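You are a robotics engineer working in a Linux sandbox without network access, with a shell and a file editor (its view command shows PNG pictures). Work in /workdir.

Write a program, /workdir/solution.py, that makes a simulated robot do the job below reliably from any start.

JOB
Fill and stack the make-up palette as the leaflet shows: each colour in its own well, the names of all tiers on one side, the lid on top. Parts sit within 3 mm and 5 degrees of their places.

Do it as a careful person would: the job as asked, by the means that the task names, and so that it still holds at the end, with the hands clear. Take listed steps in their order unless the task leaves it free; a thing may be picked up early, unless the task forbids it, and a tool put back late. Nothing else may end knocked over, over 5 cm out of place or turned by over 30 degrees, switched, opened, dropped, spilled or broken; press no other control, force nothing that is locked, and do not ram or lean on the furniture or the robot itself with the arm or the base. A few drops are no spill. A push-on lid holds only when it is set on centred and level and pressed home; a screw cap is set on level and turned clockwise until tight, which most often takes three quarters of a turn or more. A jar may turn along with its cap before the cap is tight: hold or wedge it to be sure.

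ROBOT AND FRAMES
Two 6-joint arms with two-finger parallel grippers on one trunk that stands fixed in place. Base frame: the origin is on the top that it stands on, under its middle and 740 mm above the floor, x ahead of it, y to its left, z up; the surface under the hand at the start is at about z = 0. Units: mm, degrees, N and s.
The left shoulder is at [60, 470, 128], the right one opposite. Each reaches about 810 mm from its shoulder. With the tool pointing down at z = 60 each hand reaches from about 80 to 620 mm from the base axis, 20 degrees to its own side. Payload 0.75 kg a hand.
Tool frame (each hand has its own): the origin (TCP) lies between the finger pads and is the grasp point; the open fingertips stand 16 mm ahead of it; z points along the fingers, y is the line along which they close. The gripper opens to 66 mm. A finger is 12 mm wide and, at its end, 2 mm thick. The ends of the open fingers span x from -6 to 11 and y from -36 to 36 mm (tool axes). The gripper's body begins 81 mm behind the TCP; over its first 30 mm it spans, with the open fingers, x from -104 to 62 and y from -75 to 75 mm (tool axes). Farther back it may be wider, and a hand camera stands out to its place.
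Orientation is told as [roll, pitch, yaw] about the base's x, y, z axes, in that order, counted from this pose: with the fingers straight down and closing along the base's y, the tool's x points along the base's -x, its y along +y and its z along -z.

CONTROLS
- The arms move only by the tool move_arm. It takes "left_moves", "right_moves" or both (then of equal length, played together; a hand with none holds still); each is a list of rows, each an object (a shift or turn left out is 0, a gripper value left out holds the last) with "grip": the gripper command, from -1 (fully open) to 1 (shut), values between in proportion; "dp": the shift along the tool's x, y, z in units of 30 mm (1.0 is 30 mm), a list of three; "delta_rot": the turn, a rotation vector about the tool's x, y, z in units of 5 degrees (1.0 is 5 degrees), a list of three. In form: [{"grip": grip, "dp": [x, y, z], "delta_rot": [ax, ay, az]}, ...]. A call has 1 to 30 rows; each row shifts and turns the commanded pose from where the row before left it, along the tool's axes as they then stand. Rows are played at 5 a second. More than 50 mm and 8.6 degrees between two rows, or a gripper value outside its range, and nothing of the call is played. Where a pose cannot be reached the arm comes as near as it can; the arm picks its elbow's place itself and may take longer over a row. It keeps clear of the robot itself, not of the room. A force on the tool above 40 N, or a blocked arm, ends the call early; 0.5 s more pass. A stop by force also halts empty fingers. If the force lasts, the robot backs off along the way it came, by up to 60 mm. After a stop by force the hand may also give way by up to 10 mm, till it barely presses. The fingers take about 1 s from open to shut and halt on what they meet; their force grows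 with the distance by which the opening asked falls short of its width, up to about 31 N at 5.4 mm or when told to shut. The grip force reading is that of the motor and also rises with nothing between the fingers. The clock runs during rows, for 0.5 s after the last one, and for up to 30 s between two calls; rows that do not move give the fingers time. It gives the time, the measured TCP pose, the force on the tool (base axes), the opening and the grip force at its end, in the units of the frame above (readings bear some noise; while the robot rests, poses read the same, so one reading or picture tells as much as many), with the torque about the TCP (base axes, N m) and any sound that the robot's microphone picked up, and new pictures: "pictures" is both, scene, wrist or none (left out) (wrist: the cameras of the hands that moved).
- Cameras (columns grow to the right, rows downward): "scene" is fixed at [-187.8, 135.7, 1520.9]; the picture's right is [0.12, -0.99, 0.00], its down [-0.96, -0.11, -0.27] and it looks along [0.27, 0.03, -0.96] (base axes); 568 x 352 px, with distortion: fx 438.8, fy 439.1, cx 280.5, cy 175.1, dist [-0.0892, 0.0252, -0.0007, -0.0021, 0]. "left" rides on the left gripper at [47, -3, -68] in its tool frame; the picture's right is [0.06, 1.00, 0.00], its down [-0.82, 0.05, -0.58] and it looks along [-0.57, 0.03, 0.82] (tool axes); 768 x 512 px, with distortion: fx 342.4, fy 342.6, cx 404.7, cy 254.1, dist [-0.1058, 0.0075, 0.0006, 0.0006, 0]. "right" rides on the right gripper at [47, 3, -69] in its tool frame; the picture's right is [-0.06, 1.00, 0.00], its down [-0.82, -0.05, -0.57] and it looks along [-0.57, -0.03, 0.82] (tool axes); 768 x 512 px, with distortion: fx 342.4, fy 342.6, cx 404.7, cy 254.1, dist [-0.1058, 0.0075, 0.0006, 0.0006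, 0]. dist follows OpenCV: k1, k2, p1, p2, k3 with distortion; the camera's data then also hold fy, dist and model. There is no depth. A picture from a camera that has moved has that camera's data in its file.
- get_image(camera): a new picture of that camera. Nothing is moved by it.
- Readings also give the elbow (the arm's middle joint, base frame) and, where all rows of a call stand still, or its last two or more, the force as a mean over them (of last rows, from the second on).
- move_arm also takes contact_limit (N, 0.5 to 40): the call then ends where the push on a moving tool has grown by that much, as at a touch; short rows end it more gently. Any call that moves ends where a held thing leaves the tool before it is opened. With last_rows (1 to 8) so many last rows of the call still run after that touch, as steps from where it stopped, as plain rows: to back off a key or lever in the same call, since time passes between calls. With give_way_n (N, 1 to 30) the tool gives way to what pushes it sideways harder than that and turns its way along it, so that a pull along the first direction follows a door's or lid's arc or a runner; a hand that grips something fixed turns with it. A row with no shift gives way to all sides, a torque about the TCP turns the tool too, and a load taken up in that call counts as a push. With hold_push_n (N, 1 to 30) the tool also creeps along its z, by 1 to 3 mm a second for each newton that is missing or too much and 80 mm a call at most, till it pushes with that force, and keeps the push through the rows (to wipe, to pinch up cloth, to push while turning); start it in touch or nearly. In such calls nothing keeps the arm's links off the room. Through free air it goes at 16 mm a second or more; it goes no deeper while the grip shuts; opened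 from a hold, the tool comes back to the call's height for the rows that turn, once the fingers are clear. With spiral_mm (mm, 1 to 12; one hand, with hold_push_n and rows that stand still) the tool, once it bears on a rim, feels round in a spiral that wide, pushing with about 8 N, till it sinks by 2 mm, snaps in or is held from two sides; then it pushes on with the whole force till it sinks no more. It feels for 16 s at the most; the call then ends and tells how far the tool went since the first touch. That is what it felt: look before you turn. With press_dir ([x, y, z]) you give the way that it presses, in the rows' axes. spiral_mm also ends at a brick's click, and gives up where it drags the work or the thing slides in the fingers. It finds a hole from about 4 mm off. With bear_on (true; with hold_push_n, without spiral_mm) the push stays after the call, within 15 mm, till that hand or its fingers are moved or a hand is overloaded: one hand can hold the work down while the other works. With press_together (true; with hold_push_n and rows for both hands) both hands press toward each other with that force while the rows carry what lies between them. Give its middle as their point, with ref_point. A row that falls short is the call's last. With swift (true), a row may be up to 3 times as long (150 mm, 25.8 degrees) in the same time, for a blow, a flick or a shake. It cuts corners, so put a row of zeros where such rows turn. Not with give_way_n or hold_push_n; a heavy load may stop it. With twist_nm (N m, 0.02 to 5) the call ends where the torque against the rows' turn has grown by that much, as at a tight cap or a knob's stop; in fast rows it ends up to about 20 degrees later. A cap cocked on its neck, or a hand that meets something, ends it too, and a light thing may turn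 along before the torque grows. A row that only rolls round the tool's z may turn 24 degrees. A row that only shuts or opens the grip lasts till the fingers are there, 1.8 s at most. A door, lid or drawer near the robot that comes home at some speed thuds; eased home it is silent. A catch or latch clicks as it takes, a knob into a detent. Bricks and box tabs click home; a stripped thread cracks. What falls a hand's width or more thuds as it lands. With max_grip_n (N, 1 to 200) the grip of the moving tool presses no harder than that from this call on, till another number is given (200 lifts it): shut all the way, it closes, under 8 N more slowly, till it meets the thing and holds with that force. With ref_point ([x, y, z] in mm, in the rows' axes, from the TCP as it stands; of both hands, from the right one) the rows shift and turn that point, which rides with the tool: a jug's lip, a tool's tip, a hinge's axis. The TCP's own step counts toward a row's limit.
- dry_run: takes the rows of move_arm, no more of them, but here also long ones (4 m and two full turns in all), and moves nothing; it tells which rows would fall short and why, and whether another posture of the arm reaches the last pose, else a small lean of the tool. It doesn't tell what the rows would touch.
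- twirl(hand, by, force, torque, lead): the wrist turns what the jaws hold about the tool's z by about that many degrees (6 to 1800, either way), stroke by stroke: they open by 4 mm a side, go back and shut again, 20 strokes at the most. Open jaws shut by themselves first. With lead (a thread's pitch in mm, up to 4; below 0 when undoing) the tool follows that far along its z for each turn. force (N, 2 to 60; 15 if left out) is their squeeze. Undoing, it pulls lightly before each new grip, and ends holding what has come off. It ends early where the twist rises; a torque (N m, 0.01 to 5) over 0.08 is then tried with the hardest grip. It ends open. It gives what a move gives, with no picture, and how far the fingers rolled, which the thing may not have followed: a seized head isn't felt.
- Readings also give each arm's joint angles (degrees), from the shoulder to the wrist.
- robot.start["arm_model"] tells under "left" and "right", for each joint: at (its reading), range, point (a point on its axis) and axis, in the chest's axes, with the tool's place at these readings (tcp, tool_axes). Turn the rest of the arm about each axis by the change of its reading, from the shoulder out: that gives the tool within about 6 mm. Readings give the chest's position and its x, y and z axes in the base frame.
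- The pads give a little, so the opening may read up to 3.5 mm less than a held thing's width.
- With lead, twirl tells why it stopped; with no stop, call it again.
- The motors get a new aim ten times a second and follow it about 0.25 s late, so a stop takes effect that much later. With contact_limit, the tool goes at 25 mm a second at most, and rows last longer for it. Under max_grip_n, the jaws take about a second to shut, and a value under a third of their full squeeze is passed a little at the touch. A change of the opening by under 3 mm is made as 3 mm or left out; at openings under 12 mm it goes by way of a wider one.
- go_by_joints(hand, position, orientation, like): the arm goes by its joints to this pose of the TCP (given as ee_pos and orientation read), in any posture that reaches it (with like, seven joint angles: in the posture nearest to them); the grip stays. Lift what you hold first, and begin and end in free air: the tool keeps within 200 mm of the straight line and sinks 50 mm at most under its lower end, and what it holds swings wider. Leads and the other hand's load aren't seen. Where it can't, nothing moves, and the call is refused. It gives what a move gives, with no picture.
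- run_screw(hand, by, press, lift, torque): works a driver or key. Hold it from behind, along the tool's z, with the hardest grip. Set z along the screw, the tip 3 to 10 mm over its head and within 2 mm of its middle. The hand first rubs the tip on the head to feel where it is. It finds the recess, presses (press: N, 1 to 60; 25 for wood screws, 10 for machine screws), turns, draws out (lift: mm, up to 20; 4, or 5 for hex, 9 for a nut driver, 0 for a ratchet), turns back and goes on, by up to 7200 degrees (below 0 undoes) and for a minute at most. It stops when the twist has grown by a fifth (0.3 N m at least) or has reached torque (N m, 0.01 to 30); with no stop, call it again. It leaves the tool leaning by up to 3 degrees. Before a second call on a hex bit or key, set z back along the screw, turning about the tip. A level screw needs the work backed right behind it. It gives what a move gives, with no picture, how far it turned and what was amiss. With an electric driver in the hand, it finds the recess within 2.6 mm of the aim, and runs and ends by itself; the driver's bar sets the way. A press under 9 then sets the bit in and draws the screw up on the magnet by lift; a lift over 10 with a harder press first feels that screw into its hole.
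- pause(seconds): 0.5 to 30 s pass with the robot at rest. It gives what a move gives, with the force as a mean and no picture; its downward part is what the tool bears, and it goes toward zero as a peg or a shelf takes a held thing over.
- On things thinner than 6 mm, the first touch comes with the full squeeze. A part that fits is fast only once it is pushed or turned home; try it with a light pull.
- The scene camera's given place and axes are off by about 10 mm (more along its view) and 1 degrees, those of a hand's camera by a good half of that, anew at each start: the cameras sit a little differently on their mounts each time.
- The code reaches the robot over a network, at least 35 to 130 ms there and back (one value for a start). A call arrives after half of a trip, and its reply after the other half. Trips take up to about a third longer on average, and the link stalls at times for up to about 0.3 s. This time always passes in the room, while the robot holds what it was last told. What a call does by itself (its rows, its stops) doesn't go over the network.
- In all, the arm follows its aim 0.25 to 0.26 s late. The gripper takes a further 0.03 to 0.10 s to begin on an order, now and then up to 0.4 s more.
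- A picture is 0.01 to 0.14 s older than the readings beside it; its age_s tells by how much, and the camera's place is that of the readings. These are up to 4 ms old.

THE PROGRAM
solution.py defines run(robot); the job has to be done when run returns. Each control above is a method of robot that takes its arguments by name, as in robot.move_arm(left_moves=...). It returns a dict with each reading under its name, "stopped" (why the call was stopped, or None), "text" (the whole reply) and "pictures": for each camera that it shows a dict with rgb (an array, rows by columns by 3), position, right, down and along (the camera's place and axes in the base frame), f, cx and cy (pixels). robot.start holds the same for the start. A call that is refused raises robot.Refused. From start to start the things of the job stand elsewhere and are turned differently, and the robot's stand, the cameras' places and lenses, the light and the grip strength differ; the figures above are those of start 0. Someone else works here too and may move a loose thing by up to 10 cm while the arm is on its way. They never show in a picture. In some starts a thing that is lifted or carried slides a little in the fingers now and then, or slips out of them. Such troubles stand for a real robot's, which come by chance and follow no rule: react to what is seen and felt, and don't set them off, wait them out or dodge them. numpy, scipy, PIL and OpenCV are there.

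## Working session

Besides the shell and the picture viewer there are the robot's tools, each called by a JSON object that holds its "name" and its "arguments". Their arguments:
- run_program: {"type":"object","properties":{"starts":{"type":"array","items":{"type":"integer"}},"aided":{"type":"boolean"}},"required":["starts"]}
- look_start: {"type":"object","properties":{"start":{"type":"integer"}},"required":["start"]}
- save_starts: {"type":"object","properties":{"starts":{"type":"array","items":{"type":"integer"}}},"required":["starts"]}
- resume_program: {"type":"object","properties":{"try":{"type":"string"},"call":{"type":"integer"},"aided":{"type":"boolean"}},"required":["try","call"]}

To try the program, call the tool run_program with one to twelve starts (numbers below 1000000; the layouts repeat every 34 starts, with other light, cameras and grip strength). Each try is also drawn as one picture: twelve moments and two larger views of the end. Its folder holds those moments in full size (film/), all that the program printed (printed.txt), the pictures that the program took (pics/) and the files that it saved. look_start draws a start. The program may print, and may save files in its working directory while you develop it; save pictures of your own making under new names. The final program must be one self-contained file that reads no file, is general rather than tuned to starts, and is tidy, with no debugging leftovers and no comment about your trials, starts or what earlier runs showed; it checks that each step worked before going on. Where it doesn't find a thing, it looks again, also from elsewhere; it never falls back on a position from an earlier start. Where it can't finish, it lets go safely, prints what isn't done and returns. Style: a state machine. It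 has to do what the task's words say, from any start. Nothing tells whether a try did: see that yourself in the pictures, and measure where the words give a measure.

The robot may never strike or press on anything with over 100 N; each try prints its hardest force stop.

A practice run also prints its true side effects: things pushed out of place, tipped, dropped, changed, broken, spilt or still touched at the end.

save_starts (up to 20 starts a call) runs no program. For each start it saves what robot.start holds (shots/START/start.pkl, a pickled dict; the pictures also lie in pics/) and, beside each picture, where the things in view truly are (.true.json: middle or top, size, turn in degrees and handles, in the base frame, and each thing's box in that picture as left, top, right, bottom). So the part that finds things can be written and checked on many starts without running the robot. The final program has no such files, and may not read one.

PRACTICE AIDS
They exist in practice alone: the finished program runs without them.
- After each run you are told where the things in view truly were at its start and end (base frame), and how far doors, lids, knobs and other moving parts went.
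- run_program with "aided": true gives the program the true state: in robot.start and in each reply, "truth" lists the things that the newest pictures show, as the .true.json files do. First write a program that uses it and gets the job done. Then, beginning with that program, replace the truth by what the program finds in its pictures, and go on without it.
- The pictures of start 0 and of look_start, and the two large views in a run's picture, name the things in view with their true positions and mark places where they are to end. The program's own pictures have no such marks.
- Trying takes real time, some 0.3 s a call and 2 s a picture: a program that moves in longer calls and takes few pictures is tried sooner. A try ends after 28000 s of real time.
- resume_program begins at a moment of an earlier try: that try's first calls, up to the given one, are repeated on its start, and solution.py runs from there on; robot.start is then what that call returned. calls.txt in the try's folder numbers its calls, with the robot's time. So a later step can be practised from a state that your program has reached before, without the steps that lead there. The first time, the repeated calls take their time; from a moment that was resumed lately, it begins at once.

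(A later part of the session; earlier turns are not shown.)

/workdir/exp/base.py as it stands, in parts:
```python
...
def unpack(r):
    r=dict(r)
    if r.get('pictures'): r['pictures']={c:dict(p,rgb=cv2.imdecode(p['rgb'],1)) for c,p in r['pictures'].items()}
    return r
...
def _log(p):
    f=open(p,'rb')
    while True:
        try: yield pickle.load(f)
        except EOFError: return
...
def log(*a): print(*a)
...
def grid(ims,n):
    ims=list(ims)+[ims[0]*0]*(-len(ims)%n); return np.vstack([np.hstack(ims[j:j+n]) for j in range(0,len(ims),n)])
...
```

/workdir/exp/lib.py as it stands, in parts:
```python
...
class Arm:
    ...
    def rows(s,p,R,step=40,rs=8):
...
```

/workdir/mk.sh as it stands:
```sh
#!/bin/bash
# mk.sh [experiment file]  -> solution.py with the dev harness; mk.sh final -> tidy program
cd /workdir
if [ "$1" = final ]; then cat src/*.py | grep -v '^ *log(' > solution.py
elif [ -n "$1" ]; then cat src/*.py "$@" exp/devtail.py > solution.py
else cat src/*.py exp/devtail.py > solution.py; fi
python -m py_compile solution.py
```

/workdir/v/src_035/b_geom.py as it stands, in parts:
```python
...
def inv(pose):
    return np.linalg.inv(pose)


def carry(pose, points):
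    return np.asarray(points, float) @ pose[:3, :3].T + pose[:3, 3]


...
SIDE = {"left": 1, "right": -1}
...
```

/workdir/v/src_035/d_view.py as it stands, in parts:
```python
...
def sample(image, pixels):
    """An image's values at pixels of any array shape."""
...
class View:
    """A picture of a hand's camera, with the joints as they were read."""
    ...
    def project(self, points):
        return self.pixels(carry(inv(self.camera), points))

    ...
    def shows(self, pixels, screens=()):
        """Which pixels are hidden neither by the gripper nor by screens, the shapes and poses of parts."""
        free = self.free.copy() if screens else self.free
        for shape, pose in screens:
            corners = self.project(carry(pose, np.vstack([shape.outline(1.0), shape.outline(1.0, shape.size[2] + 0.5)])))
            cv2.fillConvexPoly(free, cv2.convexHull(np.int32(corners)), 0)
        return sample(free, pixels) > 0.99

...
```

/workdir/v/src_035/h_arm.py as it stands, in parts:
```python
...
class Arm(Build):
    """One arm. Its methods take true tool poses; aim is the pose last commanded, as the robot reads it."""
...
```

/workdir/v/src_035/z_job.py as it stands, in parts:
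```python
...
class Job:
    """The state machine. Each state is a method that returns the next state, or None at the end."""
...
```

{"name": "run_program", "arguments": {"starts": [110,111,112,113,114,115], "aided": true}}

```text
start 110: the program ran to its end; ended at 987 s after 422 calls; force stops 0; side effects: none; picture: runs/035_start110/film.png
truly, at the start (base frame, mm): palette base middle [283.0, 30.0, 11.0], turned 85.0 degrees; pink blush pan middle [466.0, 53.0, 5.0], turned 49.0 degrees; beige blush pan middle [476.0, 301.0, 5.0], turned -91.0 degrees; orange blush pan middle [371.0, 150.0, 5.0], turned -12.0 degrees; pink palette tier middle [125.0, 288.0, 11.0], turned 25.0 degrees; cream eyeshadow pan middle [116.0, 23.0, 6.0], turned -86.0 degrees; yellow eyeshadow pan middle [554.0, -232.0, 6.0], turned -156.0 degrees; orange eyeshadow pan middle [424.0, 349.0, 6.0], turned 128.0 degrees; red eyeshadow pan middle [82.0, 118.0, 6.0], turned -56.0 degrees; brown eyeshadow pan middle [425.0, -302.0, 6.0], turned 52.0 degrees; teal palette tier middle [281.0, 299.0, 11.0], turned -92.0 degrees; silver eyeshadow pan middle [363.0, -438.0, 6.0], turned 145.0 degrees; green eyeshadow pan middle [373.0, 14.0, 6.0], turned -162.0 degrees; blue eyeshadow pan middle [255.0, -377.0, 6.0], turned 62.0 degrees; purple eyeshadow pan middle [196.0, 73.0, 6.0], turned 32.0 degrees; black eyeshadow pan middle [196.0, -66.0, 6.0], turned -179.0 degrees
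truly, at the end (base frame, mm): palette base middle [283.0, 30.0, 11.0], turned 85.0 degrees; pink palette tier middle [283.0, 30.0, 27.0], turned 85.0 degrees; teal palette tier middle [282.0, 31.0, 43.0], turned 85.0 degrees; blue eyeshadow pan middle [282.0, 31.0, 54.0], turned -143.0 degrees; purple eyeshadow pan middle [285.0, 67.0, 54.0], turned 39.0 degrees; black eyeshadow pan middle [288.0, 103.0, 54.0], turned -96.0 degrees; white palette tier middle [282.0, 31.0, 59.0], turned 85.0 degrees; palette lid middle [283.0, 32.0, 72.0], turned -95.0 degrees; face tissues box middle [650.0, -580.0, 60.0], turned -81.0 degrees; pen pot middle [650.0, 580.0, 50.0], turned -99.0 degrees
calls 422 real 878
5.1 F [2.7, 7.0, 7.3]
RELEASE lid [call 418]
CHECK lid [call 420]
  check [0.15 0.19 0.72] tilt 0.5 high 1.5 q 0.86 TRUE?
CHOOSE lid [call 421]
FINISH lid [call 421]
The palette is filled and closed.

start 111: the program ran to its end; ended at 948 s after 368 calls; force stops 0; side effects: none; picture: runs/035_start111/film.png
truly, at the start (base frame, mm): palette base middle [299.0, 73.0, 11.0], turned -108.0 degrees; pink blush pan middle [576.0, 356.0, 5.0], turned 92.0 degrees; beige blush pan middle [454.0, 369.0, 5.0], turned -15.0 degrees; orange blush pan middle [249.0, 239.0, 5.0], turned -78.0 degrees; pink palette tier middle [207.0, 384.0, 11.0], turned -94.0 degrees; cream eyeshadow pan middle [77.0, 326.0, 6.0], turned 12.0 degrees; yellow eyeshadow pan middle [425.0, 26.0, 6.0], turned 125.0 degrees; orange eyeshadow pan middle [208.0, 111.0, 6.0], turned -27.0 degrees; red eyeshadow pan middle [154.0, 210.0, 6.0], turned 130.0 degrees; brown eyeshadow pan middle [364.0, -133.0, 6.0], turned 131.0 degrees; teal palette tier middle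 [308.0, 383.0, 11.0], turned -83.0 degrees; silver eyeshadow pan middle [439.0, -241.0, 6.0], turned 159.0 degrees; green eyeshadow pan middle [386.0, 322.0, 6.0], turned -167.0 degrees; blue eyeshadow pan middle [129.0, -154.0, 6.0], turned -86.0 degrees; purple eyeshadow pan middle [465.0, 113.0, 6.0], turned 75.0 degrees; black eyeshadow pan middle [445.0, -116.0, 6.0], turned 61.0 degrees
truly, at the end (base frame, mm): palette base middle [297.0, 74.0, 11.0], turned -107.0 degrees; pink palette tier middle [297.0, 74.0, 27.0], turned -107.0 degrees; teal palette tier middle [296.0, 74.0, 43.0], turned -107.0 degrees; white palette tier middle [296.0, 74.0, 59.0], turned -107.0 degrees; eyeshadow applicator middle [309.0, 119.0, 69.0], turned 72.0 degrees; palette lid middle [295.0, 74.0, 72.0], turned -107.0 degrees; face tissues box middle [650.0, -480.0, 60.0], turned -81.0 degrees; pen pot middle [650.0, 680.0, 50.0], turned -99.0 degrees
calls 368 real 805
.3 F [5.8, 13.0, 0.3]
RELEASE lid [call 364]
CHECK lid [call 366]
  check [0.51 1.17 0.23] tilt 0.3 high 0.8 q 0.87 TRUE?
CHOOSE lid [call 367]
FINISH lid [call 367]
The palette is filled and closed.

start 112: the program ran to its end; ended at 863 s after 380 calls; force stops 0; side effects: none; picture: runs/035_start112/film.png
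truly, at the start (base frame, mm): palette base middle [213.0, -37.0, 11.0], turned 6.0 degrees; pink blush pan middle [410.0, -347.0, 5.0], turned -86.0 degrees; beige blush pan middle [476.0, -129.0, 5.0], turned 19.0 degrees; orange blush pan middle [192.0, -134.0, 5.0], turned 43.0 degrees; pink palette tier middle [257.0, 228.0, 11.0], turned -100.0 degrees; cream eyeshadow pan middle [384.0, -450.0, 6.0], turned 148.0 degrees; yellow eyeshadow pan middle [226.0, -198.0, 6.0], turned 39.0 degrees; orange eyeshadow pan middle [565.0, 90.0, 6.0], turned 63.0 degrees; red eyeshadow pan middle [496.0, 16.0, 6.0], turned 157.0 degrees; brown eyeshadow pan middle [326.0, 67.0, 6.0], turned -13.0 degrees; teal palette tier middle [415.0, 178.0, 11.0], turned -108.0 degrees; silver eyeshadow pan middle [177.0, -285.0, 6.0], turned 21.0 degrees; green eyeshadow pan middle [353.0, -194.0, 6.0], turned 98.0 degrees; blue eyeshadow pan middle [493.0, -417.0, 6.0], turned -91.0 degrees; purple eyeshadow pan middle [380.0, -49.0, 6.0], turned -164.0 degrees; black eyeshadow pan middle [334.0, -122.0, 6.0], turned 121.0 degrees
truly, at the end (base frame, mm): teal palette tier middle [214.0, -36.0, 43.0], turned 6.0 degrees; green eyeshadow pan middle [177.0, -40.0, 54.0], turned 33.0 degrees; blue eyeshadow pan middle [214.0, -36.0, 54.0], turned 151.0 degrees; purple eyeshadow pan middle [250.0, -32.0, 54.0], turned 153.0 degrees; black eyeshadow pan middle [286.0, -28.0, 54.0], turned 112.0 degrees; eyeshadow applicator middle [260.0, -30.0, 69.0], turned -174.0 degrees; palette lid middle [213.0, -36.0, 72.0], turned 6.0 degrees; pen pot middle [700.0, 430.0, 50.0], turned -99.0 degrees
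calls 380 real 785
 F [0.5, 0.1, 7.3]
RELEASE lid [call 376]
CHECK lid [call 378]
  check [ 0.96  0.14 -0.15] tilt 0.7 high 1.0 q 0.87 TRUE?
CHOOSE lid [call 379]
FINISH lid [call 379]
The palette is filled and closed.

start 113: the program ran to its end; ended at 1109 s after 455 calls; force stops 0; side effects: none; picture: runs/035_start113/film.png
truly, at the start (base frame, mm): palette base middle [329.0, 53.0, 11.0], turned -94.0 degrees; pink blush pan middle [513.0, -31.0, 5.0], turned 80.0 degrees; beige blush pan middle [477.0, 164.0, 5.0], turned -175.0 degrees; orange blush pan middle [571.0, 365.0, 5.0], turned -169.0 degrees; pink palette tier middle [163.0, 284.0, 11.0], turned 83.0 degrees; cream eyeshadow pan middle [142.0, 33.0, 6.0], turned 122.0 degrees; yellow eyeshadow pan middle [416.0, -58.0, 6.0], turned -68.0 degrees; orange eyeshadow pan middle [398.0, 93.0, 6.0], turned 27.0 degrees; red eyeshadow pan middle [238.0, 151.0, 6.0], turned -111.0 degrees; brown eyeshadow pan middle [201.0, -85.0, 6.0], turned 58.0 degrees; teal palette tier middle [386.0, 301.0, 11.0], turned -85.0 degrees; silver eyeshadow pan middle [482.0, -131.0, 6.0], turned -108.0 degrees; green eyeshadow pan middle [501.0, 231.0, 6.0], turned -61.0 degrees; blue eyeshadow pan middle [597.0, -270.0, 6.0], turned 17.0 degrees; purple eyeshadow pan middle [332.0, 453.0, 6.0], turned -91.0 degrees; black eyeshadow pan middle [410.0, 3.0, 6.0], turned -81.0 degrees
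truly, at the end (base frame, mm): palette base middle [329.0, 53.0, 11.0], turned -94.0 degrees; pink palette tier middle [330.0, 53.0, 27.0], turned -94.0 degrees; teal palette tier middle [330.0, 52.0, 43.0], turned -94.0 degrees; white palette tier middle [330.0, 52.0, 59.0], turned -94.0 degrees; eyeshadow applicator middle [334.0, 98.0, 69.0], turned -94.0 degrees; eyeshadow applicator middle [328.0, 5.0, 69.0], turned 86.0 degrees; palette lid middle [330.0, 51.0, 72.0], turned -94.0 degrees; face tissues box middle [700.0, -530.0, 60.0], turned -81.0 degrees
calls 455 real 934
3.8 F [2.0, 2.8, 8.4]
RELEASE lid [call 451]
CHECK lid [call 453]
  check [0.09 0.23 0.82] tilt 0.2 high 1.2 q 0.86 TRUE?
CHOOSE lid [call 454]
FINISH lid [call 454]
The palette is filled and closed.

start 114: the program ran to its end; ended at 1072 s after 405 calls; force stops 0; side effects: none; picture: runs/035_start114/film.png
truly, at the start (base frame, mm): palette base middle [364.0, 56.0, 11.0], turned -90.0 degrees; pink blush pan middle [244.0, 235.0, 5.0], turned 56.0 degrees; beige blush pan middle [465.0, 283.0, 5.0], turned -161.0 degrees; orange blush pan middle [481.0, 40.0, 5.0], turned 175.0 degrees; pink palette tier middle [241.0, 433.0, 11.0], turned 98.0 degrees; cream eyeshadow pan middle [299.0, -119.0, 6.0], turned -127.0 degrees; yellow eyeshadow pan middle [463.0, -179.0, 6.0], turned 27.0 degrees; orange eyeshadow pan middle [493.0, 133.0, 6.0], turned -162.0 degrees; red eyeshadow pan middle [380.0, -87.0, 6.0], turned 26.0 degrees; brown eyeshadow pan middle [595.0, 310.0, 6.0], turned -78.0 degrees; teal palette tier middle [377.0, 309.0, 11.0], turned -90.0 degrees; silver eyeshadow pan middle [411.0, -160.0, 6.0], turned -111.0 degrees; green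 eyeshadow pan middle [116.0, 120.0, 6.0], turned -92.0 degrees; blue eyeshadow pan middle [169.0, 142.0, 6.0], turned -109.0 degrees; purple eyeshadow pan middle [503.0, 410.0, 6.0], turned 110.0 degrees; black eyeshadow pan middle [288.0, -9.0, 6.0], turned -46.0 degrees
truly, at the end (base frame, mm): palette base middle [364.0, 56.0, 11.0], turned -90.0 degrees; pink palette tier middle [364.0, 57.0, 27.0], turned -90.0 degrees; teal palette tier middle [363.0, 57.0, 43.0], turned -90.0 degrees; white palette tier middle [363.0, 56.0, 59.0], turned -90.0 degrees; eyeshadow applicator middle [364.0, 10.0, 69.0], turned -90.0 degrees; eyeshadow applicator middle [363.0, 103.0, 69.0], turned 90.0 degrees; palette lid middle [364.0, 56.0, 72.0], turned -90.0 degrees; face tissues box middle [700.0, -530.0, 60.0], turned -81.0 degrees
calls 405 real 903
 F [2.0, 2.3, 9.7]
RELEASE lid [call 401]
CHECK lid [call 403]
  check [ 0.96 -0.21 -0.16] tilt 0.2 high 0.2 q 0.86 TRUE?
CHOOSE lid [call 404]
FINISH lid [call 404]
The palette is filled and closed.

start 115: the program ran to its end; ended at 1122 s after 602 calls; force stops 0; side effects: none; picture: runs/035_start115/film.png
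truly, at the start (base frame, mm): palette base middle [149.0, 226.0, 11.0], turned -66.0 degrees; pink blush pan middle [440.0, 247.0, 5.0], turned 1.0 degrees; beige blush pan middle [359.0, 100.0, 5.0], turned -142.0 degrees; orange blush pan middle [534.0, 434.0, 5.0], turned 29.0 degrees; pink palette tier middle [271.0, 370.0, 11.0], turned -93.0 degrees; cream eyeshadow pan middle [186.0, 364.0, 6.0], turned -43.0 degrees; yellow eyeshadow pan middle [124.0, -70.0, 6.0], turned -14.0 degrees; orange eyeshadow pan middle [392.0, 459.0, 6.0], turned 70.0 degrees; red eyeshadow pan middle [392.0, 10.0, 6.0], turned 143.0 degrees; brown eyeshadow pan middle [248.0, 228.0, 6.0], turned -100.0 degrees; teal palette tier middle [450.0, 542.0, 11.0], turned 3.0 degrees; silver eyeshadow pan middle [425.0, -54.0, 6.0], turned 129.0 degrees; green eyeshadow pan middle [298.0, 161.0, 6.0], turned 84.0 degrees; blue eyeshadow pan middle [352.0, 294.0, 6.0], turned 87.0 degrees; purple eyeshadow pan middle [383.0, 379.0, 6.0], turned -155.0 degrees; black eyeshadow pan middle [278.0, 91.0, 6.0], turned 155.0 degrees
truly, at the end (base frame, mm): palette base middle [82.0, 232.0, 11.0], turned -65.0 degrees; pink palette tier middle [82.0, 233.0, 27.0], turned -65.0 degrees; teal palette tier middle [83.0, 233.0, 43.0], turned -65.0 degrees; white palette tier middle [83.0, 232.0, 59.0], turned -65.0 degrees; palette lid middle [84.0, 232.0, 72.0], turned 115.0 degrees; face tissues box middle [700.0, -430.0, 60.0], turned -81.0 degrees
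calls 602 real 965
F [0.2, 0.2, 11.6]
RELEASE lid [call 598]
CHECK lid [call 600]
  check [ 0.43 -0.63  0.19] tilt 0.5 high 1.1 q 0.86 TRUE?
CHOOSE lid [call 601]
FINISH lid [call 601]
The palette is filled and closed.
```

```bash
cd /workdir && python3 exp/sumry.py 035 | cut -c1-130 | grep -v "right height\|TRUE \[-9[345]\|does not go down" | head -50
```

```text
035_start110 calls 421 relays 0
   FINISH@421 The palette is filled and closed.
035_start111 calls 367 relays 1
   FINISH@367 The palette is filled and closed.
035_start112 calls 379 relays 0
   FINISH@379 The palette is filled and closed.
035_start113 calls 454 relays 1
   ~purple pan@343 held [-0.1   0.01 -3.74] [0.07 0.21 0.  ] slid 3.8 q 0.72 opening 25.8
   ~white tier@392 held [-0.13 -0.05 -3.53] [-0.06 -0.07 -0.06] slid 3.7 q 0.72 opening 53.6
   ALIGN@436 lid: align ended early (stopped in row 5 (right hand): the held thing left the tool; the commanded pose is now
   RECOVER@437 lid: the lid is not where it was
   FINISH@454 The palette is filled and closed.
035_start114 calls 404 relays 2
   FINISH@404 The palette is filled and closed.
035_start115 calls 601 relays 3
   ~pink blush@64 held [ 0.06 -0.04 -2.49] [-0.05 -0.33 -0.01] slid 2.6 q 0.75 opening 29.3
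   ALIGN@64 pink blush: the base is not where it was
   ~teal tier@348 held [ 0.02  0.   -3.24] [-0.    0.04  0.08] slid 3.3 q 0.7 opening 53.5
   ~white tier@483 held [-0.03  0.02 -4.42] [ 0.04  0.02 -0.05] slid 4.5 q 0.67 opening 53.6
   FINISH@601 The palette is filled and closed.
at grasp 128 xy [0.71 1.2  1.57] z [-1.72 -1.05  0.06  0.91  1.67]
gripped 128 xy [0.59 1.3  2.27] z [-4.88 -1.08  0.13  1.28  2.81]
down 158 xy [0.55 1.07 2.68] z [-1.53 -0.23  0.62  2.51  3.66]
stages [  0 123  28   4   3] slid [3.5  4.15 4.39]
```

```bash
cd /workdir && rm -f v/a.png && ls runs/035_start110/pics | head -5; ls shots | wc -l; cat > exp/leaf.py <<'E'
from base import *
from base import _log
ims=[]
for run in ('035_start110','035_start113','035_start114','034_start105','033_start121','031_start32'):
    best=None; n=0
    for i,(nm,k,r) in enumerate(_log(f'../runs/{run}/log.pk')):
        if i==0: start=unpack(r); 
        class R: pass
        for h in (r.get('pictures') or ()):
            if h not in SIDE or i==0: continue
            R.start=start; a=Arm(R,h); v=View(a,unpack(r))
            front=float([l for l in open(f'../runs/{run}/out.txt') if 'front' in l][0].split()[-1])
            Y,Z=np.meshgrid(np.arange(330,-330,-0.9),np.arange(240,0,-0.9)); P=np.stack([front+0.5*Z,Y,Z],-1)
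            sc=v.shows(v.project(P[::12,::12])); front_ok=(carry(inv(v.camera),P[::12,::12])[...,2]>50)
            s=(sc&front_ok).mean()
            if best is None or s>best[0]: best=(s,(sample(v.rgb,v.project(P))[...,::-1]).astype(np.uint8))
    print(run,best[0]); ims.append(best[1])
cv2.imwrite('/workdir/v/a.png',grid(ims,2))
E
cd exp; timeout 550 python3 leaf.py
```

```text
000_left.json
000_left.png
000_right.json
000_right.png
000_scene.json
34
035_start110 0.9908835904628331
035_start113 0.9600280504908836
035_start114 0.9614305750350631
034_start105 0.9614305750350631
033_start121 1.0
031_start32 0.9614305750350631
```

View /workdir/v/a.png

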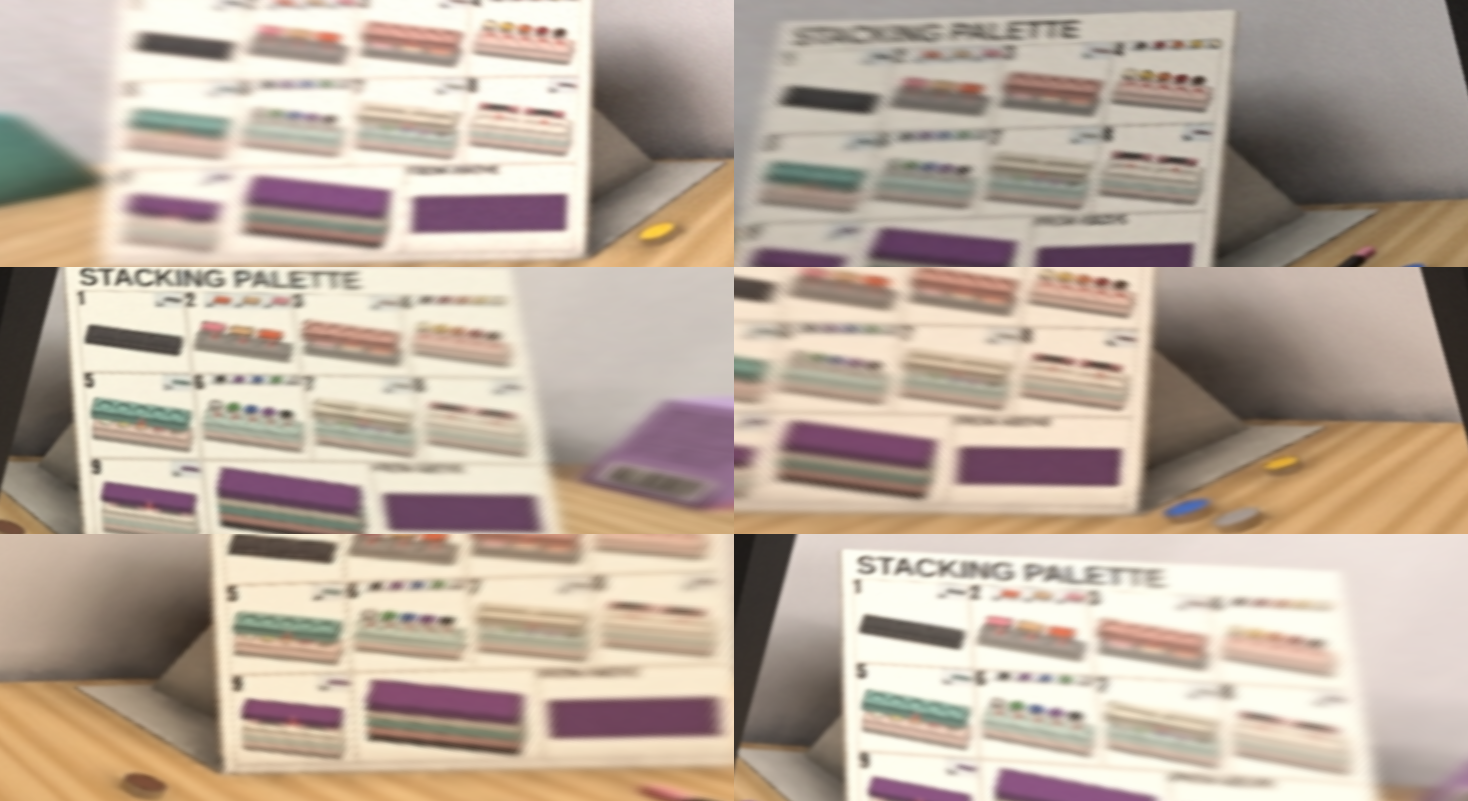

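```bash
cd /workdir && cat > exp/inject.py <<'E'

# ===== practice only: forced drops =====
import sys as _s
class _Dropper:
    def __init__(s,robot):
        s._r=robot; s.start=robot.start; s.Refused=robot.Refused; s.job=None; s.rng=np.random.default_rng(int(abs(robot.start['left_ee_pos'][0]*1000+robot.start['right_ee_pos'][1]*77))+_SEED)
    def __getattr__(s,name): return getattr(s._r,name)
    def move_arm(s,**k):
        job=s.job; f=_s._getframe(1); st=None
        while f:
            if f.f_code.co_name in('lift','align'): st=f.f_code.co_name; break
            f=f.f_back
        key=[x for x in k if x.endswith('_moves')][0]; rows=k[key]; hand=key[:-6]
        if st and job.held is not None and len(rows)>5 and s.rng.random()<_RATE*(0.25 if len(rows)<11 else 1)*(job.setbacks[job.name]<3):
            n=int(s.rng.integers(2,len(rows)-3)); rows=[dict(r) for r in rows[:n+2]]; rows[n]['grip']=1-2*min(job.width+7,66)/66
            r=s._r.move_arm(**{key:rows,'pictures':'none'})
            r=s._r.go_by_joints(hand=hand,position=r[hand+'_ee_pos'],orientation=r[hand+'_orientation'],like=r[hand+'_joint angles'])
            print('  INJECT',job.name,REC.n,'z',round(r[hand+'_ee_pos'][2]))
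            return dict(r,stopped='the held thing left the tool (forced)')
        return s._r.move_arm(**k)
_RATE,_SEED=0.4,0
def run(robot):
    d=_Dropper(robot); d.job=Job(d); d.job.run()
E
./mk.sh exp/inject.py && cp -r src v/src_036
```

```text
(no output)
```

{"name": "run_program", "arguments": {"starts": [116,119,125,126,128,129], "aided": true}}

```text
start 116: the program ran to its end; ended at 1764 s after 656 calls; force stops 0; side effects: none; picture: runs/036_start116/film.png
truly, at the start (base frame, mm): palette base middle [332.0, -59.0, 11.0], turned -89.0 degrees; pink blush pan middle [455.0, -38.0, 5.0], turned 27.0 degrees; beige blush pan middle [456.0, 299.0, 5.0], turned -79.0 degrees; orange blush pan middle [467.0, 25.0, 5.0], turned -179.0 degrees; pink palette tier middle [110.0, 265.0, 11.0], turned -129.0 degrees; cream eyeshadow pan middle [157.0, -102.0, 6.0], turned -159.0 degrees; yellow eyeshadow pan middle [217.0, -60.0, 6.0], turned 54.0 degrees; orange eyeshadow pan middle [381.0, 202.0, 6.0], turned 15.0 degrees; red eyeshadow pan middle [435.0, -128.0, 6.0], turned 31.0 degrees; brown eyeshadow pan middle [310.0, 81.0, 6.0], turned 11.0 degrees; teal palette tier middle [279.0, 219.0, 11.0], turned -104.0 degrees; silver eyeshadow pan middle [458.0, -456.0, 6.0], turned -41.0 degrees; green eyeshadow pan middle [198.0, 31.0, 6.0], turned -92.0 degrees; blue eyeshadow pan middle [372.0, 78.0, 6.0], turned -51.0 degrees; purple eyeshadow pan middle [469.0, 123.0, 6.0], turned 171.0 degrees; black eyeshadow pan middle [477.0, -290.0, 6.0], turned -39.0 degrees
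truly, at the end (base frame, mm): palette base middle [332.0, -59.0, 11.0], turned -89.0 degrees; pink palette tier middle [331.0, -59.0, 27.0], turned -89.0 degrees; teal palette tier middle [331.0, -59.0, 43.0], turned -89.0 degrees; green eyeshadow pan middle [330.0, -22.0, 54.0], turned 98.0 degrees; blue eyeshadow pan middle [331.0, -59.0, 54.0], turned 168.0 degrees; purple eyeshadow pan middle [331.0, -95.0, 54.0], turned 67.0 degrees; black eyeshadow pan middle [332.0, -132.0, 54.0], turned 159.0 degrees; white palette tier middle [330.0, -59.0, 59.0], turned -89.0 degrees; eyeshadow applicator middle [329.0, -12.0, 69.0], turned -89.0 degrees; palette lid middle [330.0, -59.0, 72.0], turned 91.0 degrees; pen pot middle [700.0, 530.0, 50.0], turned -99.0 degrees; face tissues box middle [700.0, -630.0, 60.0], turned -81.0 degrees
calls 656 real 1527
F [2.2, 2.6, 14.2]
RELEASE lid [call 652]
CHECK lid [call 654]
  check [ 1.06 -0.24  0.58] tilt 0.4 high 1.2 q 0.87 TRUE?
CHOOSE lid [call 655]
FINISH lid [call 655]
The palette is filled and closed.

start 119: the program ran to its end; ended at 1079 s after 424 calls; force stops 0; side effects: none; picture: runs/036_start119/film.png
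truly, at the start (base frame, mm): palette base middle [276.0, 88.0, 11.0], turned -172.0 degrees; pink blush pan middle [513.0, 385.0, 5.0], turned 81.0 degrees; beige blush pan middle [450.0, 209.0, 5.0], turned -134.0 degrees; orange blush pan middle [508.0, 285.0, 5.0], turned 110.0 degrees; pink palette tier middle [264.0, 394.0, 11.0], turned -101.0 degrees; cream eyeshadow pan middle [85.0, 349.0, 6.0], turned -61.0 degrees; yellow eyeshadow pan middle [82.0, 12.0, 6.0], turned 74.0 degrees; orange eyeshadow pan middle [512.0, 174.0, 6.0], turned -39.0 degrees; red eyeshadow pan middle [564.0, -192.0, 6.0], turned -57.0 degrees; brown eyeshadow pan middle [285.0, 215.0, 6.0], turned 14.0 degrees; teal palette tier middle [401.0, 439.0, 11.0], turned -83.0 degrees; silver eyeshadow pan middle [454.0, 58.0, 6.0], turned -26.0 degrees; green eyeshadow pan middle [372.0, 300.0, 6.0], turned -150.0 degrees; blue eyeshadow pan middle [180.0, 267.0, 6.0], turned 63.0 degrees; purple eyeshadow pan middle [357.0, 225.0, 6.0], turned 68.0 degrees; black eyeshadow pan middle [223.0, 188.0, 6.0], turned 58.0 degrees
truly, at the end (base frame, mm): palette base middle [276.0, 88.0, 11.0], turned -172.0 degrees; pink palette tier middle [275.0, 87.0, 27.0], turned -172.0 degrees; teal palette tier middle [275.0, 87.0, 43.0], turned -172.0 degrees; silver eyeshadow pan middle [345.0, 98.0, 61.0], turned 37.0 degrees; green eyeshadow pan middle [372.0, 300.0, 6.0], turned -166.0 degrees; blue eyeshadow pan middle [180.0, 267.0, 6.0], turned 63.0 degrees; purple eyeshadow pan middle [357.0, 225.0, 6.0], turned 68.0 degrees; black eyeshadow pan middle [226.0, 190.0, 6.0], turned 61.0 degrees; white palette tier middle [183.0, -210.0, 11.0], turned -110.0 degrees; eyeshadow applicator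 middle [462.0, -36.0, 5.0], turned 154.0 degrees; eyeshadow applicator middle [538.0, -139.0, 5.0], turned 3.0 degrees; palette lid middle [302.0, -150.0, 8.0], turned -88.0 degrees; face tissues box middle [700.0, -430.0, 60.0], turned -81.0 degrees
calls 424 real 846
r pan: recover ended early (the arm fell short)
FINISH silver pan [call 423]
Not in place: silver pan, green pan, blue pan, purple pan, black pan, white tier, first applicator, second applicator, lid

start 125: the program ran to its end; ended at 1448 s after 601 calls; force stops 0; side effects: none; picture: runs/036_start125/film.png
truly, at the start (base frame, mm): palette base middle [332.0, 48.0, 11.0], turned 102.0 degrees; pink blush pan middle [224.0, -27.0, 5.0], turned -105.0 degrees; beige blush pan middle [515.0, 317.0, 5.0], turned 14.0 degrees; orange blush pan middle [432.0, 443.0, 5.0], turned -12.0 degrees; pink palette tier middle [138.0, 286.0, 11.0], turned 173.0 degrees; cream eyeshadow pan middle [222.0, 39.0, 6.0], turned -85.0 degrees; yellow eyeshadow pan middle [527.0, 83.0, 6.0], turned -105.0 degrees; orange eyeshadow pan middle [497.0, 393.0, 6.0], turned 97.0 degrees; red eyeshadow pan middle [207.0, 125.0, 6.0], turned 57.0 degrees; brown eyeshadow pan middle [116.0, 69.0, 6.0], turned 167.0 degrees; teal palette tier middle [355.0, 353.0, 11.0], turned -86.0 degrees; silver eyeshadow pan middle [63.0, -94.0, 6.0], turned -33.0 degrees; green eyeshadow pan middle [256.0, 423.0, 6.0], turned 123.0 degrees; blue eyeshadow pan middle [430.0, 325.0, 6.0], turned -101.0 degrees; purple eyeshadow pan middle [435.0, 281.0, 6.0], turned -90.0 degrees; black eyeshadow pan middle [464.0, 232.0, 6.0], turned -132.0 degrees
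truly, at the end (base frame, mm): palette base middle [332.0, 48.0, 11.0], turned 102.0 degrees; pink palette tier middle [332.0, 47.0, 27.0], turned 102.0 degrees; teal palette tier middle [332.0, 47.0, 43.0], turned 102.0 degrees; white palette tier middle [331.0, 47.0, 59.0], turned 102.0 degrees; eyeshadow applicator middle [341.0, 2.0, 69.0], turned 102.0 degrees; eyeshadow applicator middle [321.0, 93.0, 69.0], turned 102.0 degrees; palette lid middle [332.0, 47.0, 72.0], turned 102.0 degrees; face tissues box middle [700.0, -530.0, 60.0], turned -81.0 degrees
calls 601 real 1289
 F [0.9, 2.5, 3.2]
RELEASE lid [call 597]
CHECK lid [call 599]
  check [ 0.54 -0.06  0.33] tilt 0.4 high 1.0 q 0.86 TRUE?
CHOOSE lid [call 600]
FINISH lid [call 600]
The palette is filled and closed.

start 126: the program ran to its end; ended at 640 s after 185 calls; force stops 0; side effects: none; picture: runs/036_start126/film.png
truly, at the start (base frame, mm): palette base middle [203.0, 74.0, 11.0], turned 179.0 degrees; pink blush pan middle [497.0, -79.0, 5.0], turned -75.0 degrees; beige blush pan middle [577.0, 273.0, 5.0], turned -81.0 degrees; orange blush pan middle [490.0, 55.0, 5.0], turned -51.0 degrees; pink palette tier middle [104.0, 223.0, 11.0], turned 52.0 degrees; cream eyeshadow pan middle [291.0, -149.0, 6.0], turned 97.0 degrees; yellow eyeshadow pan middle [435.0, -239.0, 6.0], turned 58.0 degrees; orange eyeshadow pan middle [501.0, 146.0, 6.0], turned -4.0 degrees; red eyeshadow pan middle [426.0, -91.0, 6.0], turned 81.0 degrees; brown eyeshadow pan middle [314.0, -65.0, 6.0], turned -1.0 degrees; teal palette tier middle [401.0, 238.0, 11.0], turned -75.0 degrees; silver eyeshadow pan middle [612.0, -285.0, 6.0], turned 117.0 degrees; green eyeshadow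 pan middle [527.0, 220.0, 6.0], turned -5.0 degrees; blue eyeshadow pan middle [392.0, 37.0, 6.0], turned 71.0 degrees; purple eyeshadow pan middle [525.0, 342.0, 6.0], turned 2.0 degrees; black eyeshadow pan middle [196.0, -134.0, 6.0], turned -112.0 degrees
truly, at the end (base frame, mm): palette base middle [203.0, 74.0, 11.0], turned 179.0 degrees; pink blush pan middle [263.0, 73.0, 21.0], turned -2.0 degrees; beige blush pan middle [203.0, 74.0, 21.0], turned -1.0 degrees; orange blush pan middle [320.0, 64.0, 16.0], turned -14.0 degrees; pink palette tier middle [199.0, 226.0, 11.0], turned 52.0 degrees; cream eyeshadow pan middle [291.0, -149.0, 6.0], turned 97.0 degrees; yellow eyeshadow pan middle [435.0, -239.0, 6.0], turned 58.0 degrees; orange eyeshadow pan middle [501.0, 146.0, 6.0], turned -4.0 degrees; red eyeshadow pan middle [426.0, -91.0, 6.0], turned 81.0 degrees; brown eyeshadow pan middle [314.0, -65.0, 6.0], turned -1.0 degrees; teal palette tier middle [401.0, 238.0, 11.0], turned -75.0 degrees; silver eyeshadow pan middle [612.0, -285.0, 6.0], turned 117.0 degrees; green eyeshadow pan middle [527.0, 220.0, 6.0], turned -5.0 degrees; blue eyeshadow pan middle [392.0, 37.0, 6.0], turned 71.0 degrees; purple eyeshadow pan middle [525.0, 342.0, 6.0], turned 2.0 degrees; black eyeshadow pan middle [196.0, -134.0, 6.0], turned -112.0 degrees
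calls 185 real 574
orange blush, pink tier, cream pan, yellow pan, orange pan, red pan, brown pan, teal tier, silver pan, green pan, blue pan, purple pan, black pan, white tier, first applicator, second applicator, lid

start 128: the program ran to its end; ended at 1722 s after 560 calls; force stops 0; side effects: none; picture: runs/036_start128/film.png
truly, at the start (base frame, mm): palette base middle [329.0, 58.0, 11.0], turned -88.0 degrees; pink blush pan middle [435.0, -109.0, 5.0], turned -16.0 degrees; beige blush pan middle [430.0, 232.0, 5.0], turned -168.0 degrees; orange blush pan middle [424.0, 325.0, 5.0], turned 118.0 degrees; pink palette tier middle [95.0, 221.0, 11.0], turned 1.0 degrees; cream eyeshadow pan middle [208.0, 17.0, 6.0], turned 27.0 degrees; yellow eyeshadow pan middle [512.0, -70.0, 6.0], turned -138.0 degrees; orange eyeshadow pan middle [443.0, 440.0, 6.0], turned -172.0 degrees; red eyeshadow pan middle [518.0, 53.0, 6.0], turned 113.0 degrees; brown eyeshadow pan middle [134.0, -45.0, 6.0], turned -31.0 degrees; teal palette tier middle [305.0, 306.0, 11.0], turned -108.0 degrees; silver eyeshadow pan middle [495.0, -131.0, 6.0], turned -4.0 degrees; green eyeshadow pan middle [241.0, 68.0, 6.0], turned 30.0 degrees; blue eyeshadow pan middle [454.0, 79.0, 6.0], turned -134.0 degrees; purple eyeshadow pan middle [206.0, 134.0, 6.0], turned 119.0 degrees; black eyeshadow pan middle [405.0, -288.0, 6.0], turned -51.0 degrees
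truly, at the end (base frame, mm): palette base middle [334.0, 56.0, 11.0], turned -86.0 degrees; pink palette tier middle [334.0, 57.0, 27.0], turned -86.0 degrees; teal palette tier middle [335.0, 57.0, 43.0], turned -86.0 degrees; white palette tier middle [335.0, 57.0, 59.0], turned -86.0 degrees; eyeshadow applicator middle [332.0, 104.0, 69.0], turned 95.0 degrees; eyeshadow applicator middle [339.0, 10.0, 69.0], turned -86.0 degrees; palette lid middle [283.0, 50.0, 27.0], turned -80.0 degrees; face tissues box middle [700.0, -530.0, 60.0], turned -81.0 degrees
calls 560 real 1589
R lid [call 518]
  opening 0.0
lid: the lid is not where it was
CHOOSE lid [call 520]
SEARCH lid [call 520]
lid: it is nowhere to be seen
CHOOSE lid [call 559]
FINISH lid [call 559]
Not in place: lid

start 129: the program ran to its end; ended at 1249 s after 473 calls; force stops 0; side effects: none; picture: runs/036_start129/film.png
truly, at the start (base frame, mm): palette base middle [308.0, -49.0, 11.0], turned -94.0 degrees; pink blush pan middle [412.0, -45.0, 5.0], turned -109.0 degrees; beige blush pan middle [423.0, -234.0, 5.0], turned 82.0 degrees; orange blush pan middle [383.0, -122.0, 5.0], turned 80.0 degrees; pink palette tier middle [203.0, 262.0, 11.0], turned -64.0 degrees; cream eyeshadow pan middle [233.0, 23.0, 6.0], turned 22.0 degrees; yellow eyeshadow pan middle [184.0, -129.0, 6.0], turned -78.0 degrees; orange eyeshadow pan middle [468.0, 62.0, 6.0], turned -24.0 degrees; red eyeshadow pan middle [505.0, -125.0, 6.0], turned -152.0 degrees; brown eyeshadow pan middle [239.0, -60.0, 6.0], turned 139.0 degrees; teal palette tier middle [379.0, 193.0, 11.0], turned -103.0 degrees; silver eyeshadow pan middle [383.0, -472.0, 6.0], turned -42.0 degrees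; green eyeshadow pan middle [330.0, 393.0, 6.0], turned 177.0 degrees; blue eyeshadow pan middle [520.0, -296.0, 6.0], turned -3.0 degrees; purple eyeshadow pan middle [560.0, 184.0, 6.0], turned -54.0 degrees; black eyeshadow pan middle [457.0, -353.0, 6.0], turned -96.0 degrees
truly, at the end (base frame, mm): palette base middle [309.0, -49.0, 11.0], turned -94.0 degrees; pink palette tier middle [308.0, -48.0, 27.0], turned -94.0 degrees; teal palette tier middle [308.0, -49.0, 43.0], turned -94.0 degrees; silver eyeshadow pan middle [313.0, 24.0, 54.0], turned 16.0 degrees; green eyeshadow pan middle [310.0, -12.0, 54.0], turned 140.0 degrees; blue eyeshadow pan middle [307.0, -49.0, 54.0], turned 178.0 degrees; purple eyeshadow pan middle [305.0, -85.0, 54.0], turned -67.0 degrees; black eyeshadow pan middle [302.0, -122.0, 54.0], turned -146.0 degrees; white palette tier middle [414.0, -115.0, 11.0], turned -107.0 degrees; eyeshadow applicator middle [614.0, -340.0, 5.0], turned -153.0 degrees; eyeshadow applicator middle [448.0, -292.0, 5.0], turned -166.0 degrees; palette lid middle [332.0, -311.0, 8.0], turned -88.0 degrees; face tissues box middle [700.0, -630.0, 60.0], turned -81.0 degrees
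calls 473 real 1057
0.51] tilt 0.9 q 0.49 False
white tier: the white tier is not where it was
CHOOSE white tier [call 472]
FINISH white tier [call 472]
Not in place: white tier, first applicator, second applicator, lid
```

```bash
cd /workdir; ls; ls runs | tail -20; wc -l src/*; for s in 119 126 128 129 116 125; do echo == $s; grep -c INJECT runs/036_start$s/out.txt; grep INJECT runs/036_start$s/out.txt | cut -c1-80 | head -12; done
```

```text
__pycache__
common.py
exp
mk.sh
pics
runs
shots
solution.py
src
start0
truecams.pkl
v
033_start124
033_start127
034_start105
034_start107
034_start108
034_start109
034_start124
034_start127
035_start110
035_start111
035_start112
035_start113
035_start114
035_start115
036_start116
036_start119
036_start125
036_start126
036_start128
036_start129
   17 src/a_head.py
  128 src/b_geom.py
   96 src/c_parts.py
  128 src/d_view.py
  195 src/e_edges.py
  151 src/f_find.py
  108 src/g_calib.py
  162 src/h_arm.py
  226 src/i_table.py
  147 src/j_plan.py
  445 src/z_job.py
 1803 total
== 119
9
  INJECT pink blush 49 z 48
  INJECT beige blush 76 z 65
  INJECT orange blush 102 z 66
  INJECT yellow pan 199 z 85
  INJECT yellow pan 210 z 83
  INJECT brown pan 282 z 84
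  INJECT brown pan 293 z 86
  INJECT teal tier 327 z 84
  INJECT silver pan 366 z 102
== 126
4
  INJECT pink blush 53 z 64
  INJECT beige blush 88 z 65
  INJECT beige blush 99 z 68
  INJECT orange blush 126 z 64
== 128
11
  INJECT beige blush 81 z 66
  INJECT pink tier 131 z 69
  INJECT brown pan 222 z 78
  INJECT green pan 298 z 97
  INJECT green pan 309 z 96
  INJECT blue pan 337 z 98
  INJECT blue pan 348 z 97
  INJECT black pan 393 z 97
  INJECT first applicator 445 z 43
  INJECT lid 505 z 48
  INJECT lid 518 z 112
== 129
9
  INJECT beige blush 66 z 67
  INJECT orange blush 92 z 69
  INJECT pink tier 139 z 61
  INJECT cream pan 167 z 45
  INJECT red pan 228 z 81
  INJECT black pan 355 z 100
  INJECT black pan 366 z 102
  INJECT white tier 403 z 101
  INJECT white tier 435 z 100
== 116
14
  INJECT orange blush 82 z 63
  INJECT second applicator 183 z 69
  INJECT pink tier 214 z 68
  INJECT pink tier 227 z 69
  INJECT cream pan 264 z 81
  INJECT orange pan 324 z 86
  INJECT orange pan 335 z 82
  INJECT red pan 364 z 82
  INJECT silver pan 433 z 93
  INJECT green pan 461 z 100
  INJECT green pan 475 z 102
  INJECT blue pan 503 z 95
== 125
14
  INJECT beige blush 79 z 63
  INJECT orange blush 114 z 62
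  INJECT yellow pan 228 z 77
  INJECT red pan 267 z 48
  INJECT red pan 278 z 80
  INJECT brown pan 307 z 81
  INJECT green pan 369 z 100
  INJECT green pan 383 z 100
  INJECT blue pan 412 z 98
  INJECT blue pan 425 z 98
  INJECT purple pan 454 z 46
  INJECT black pan 482 z 94
```

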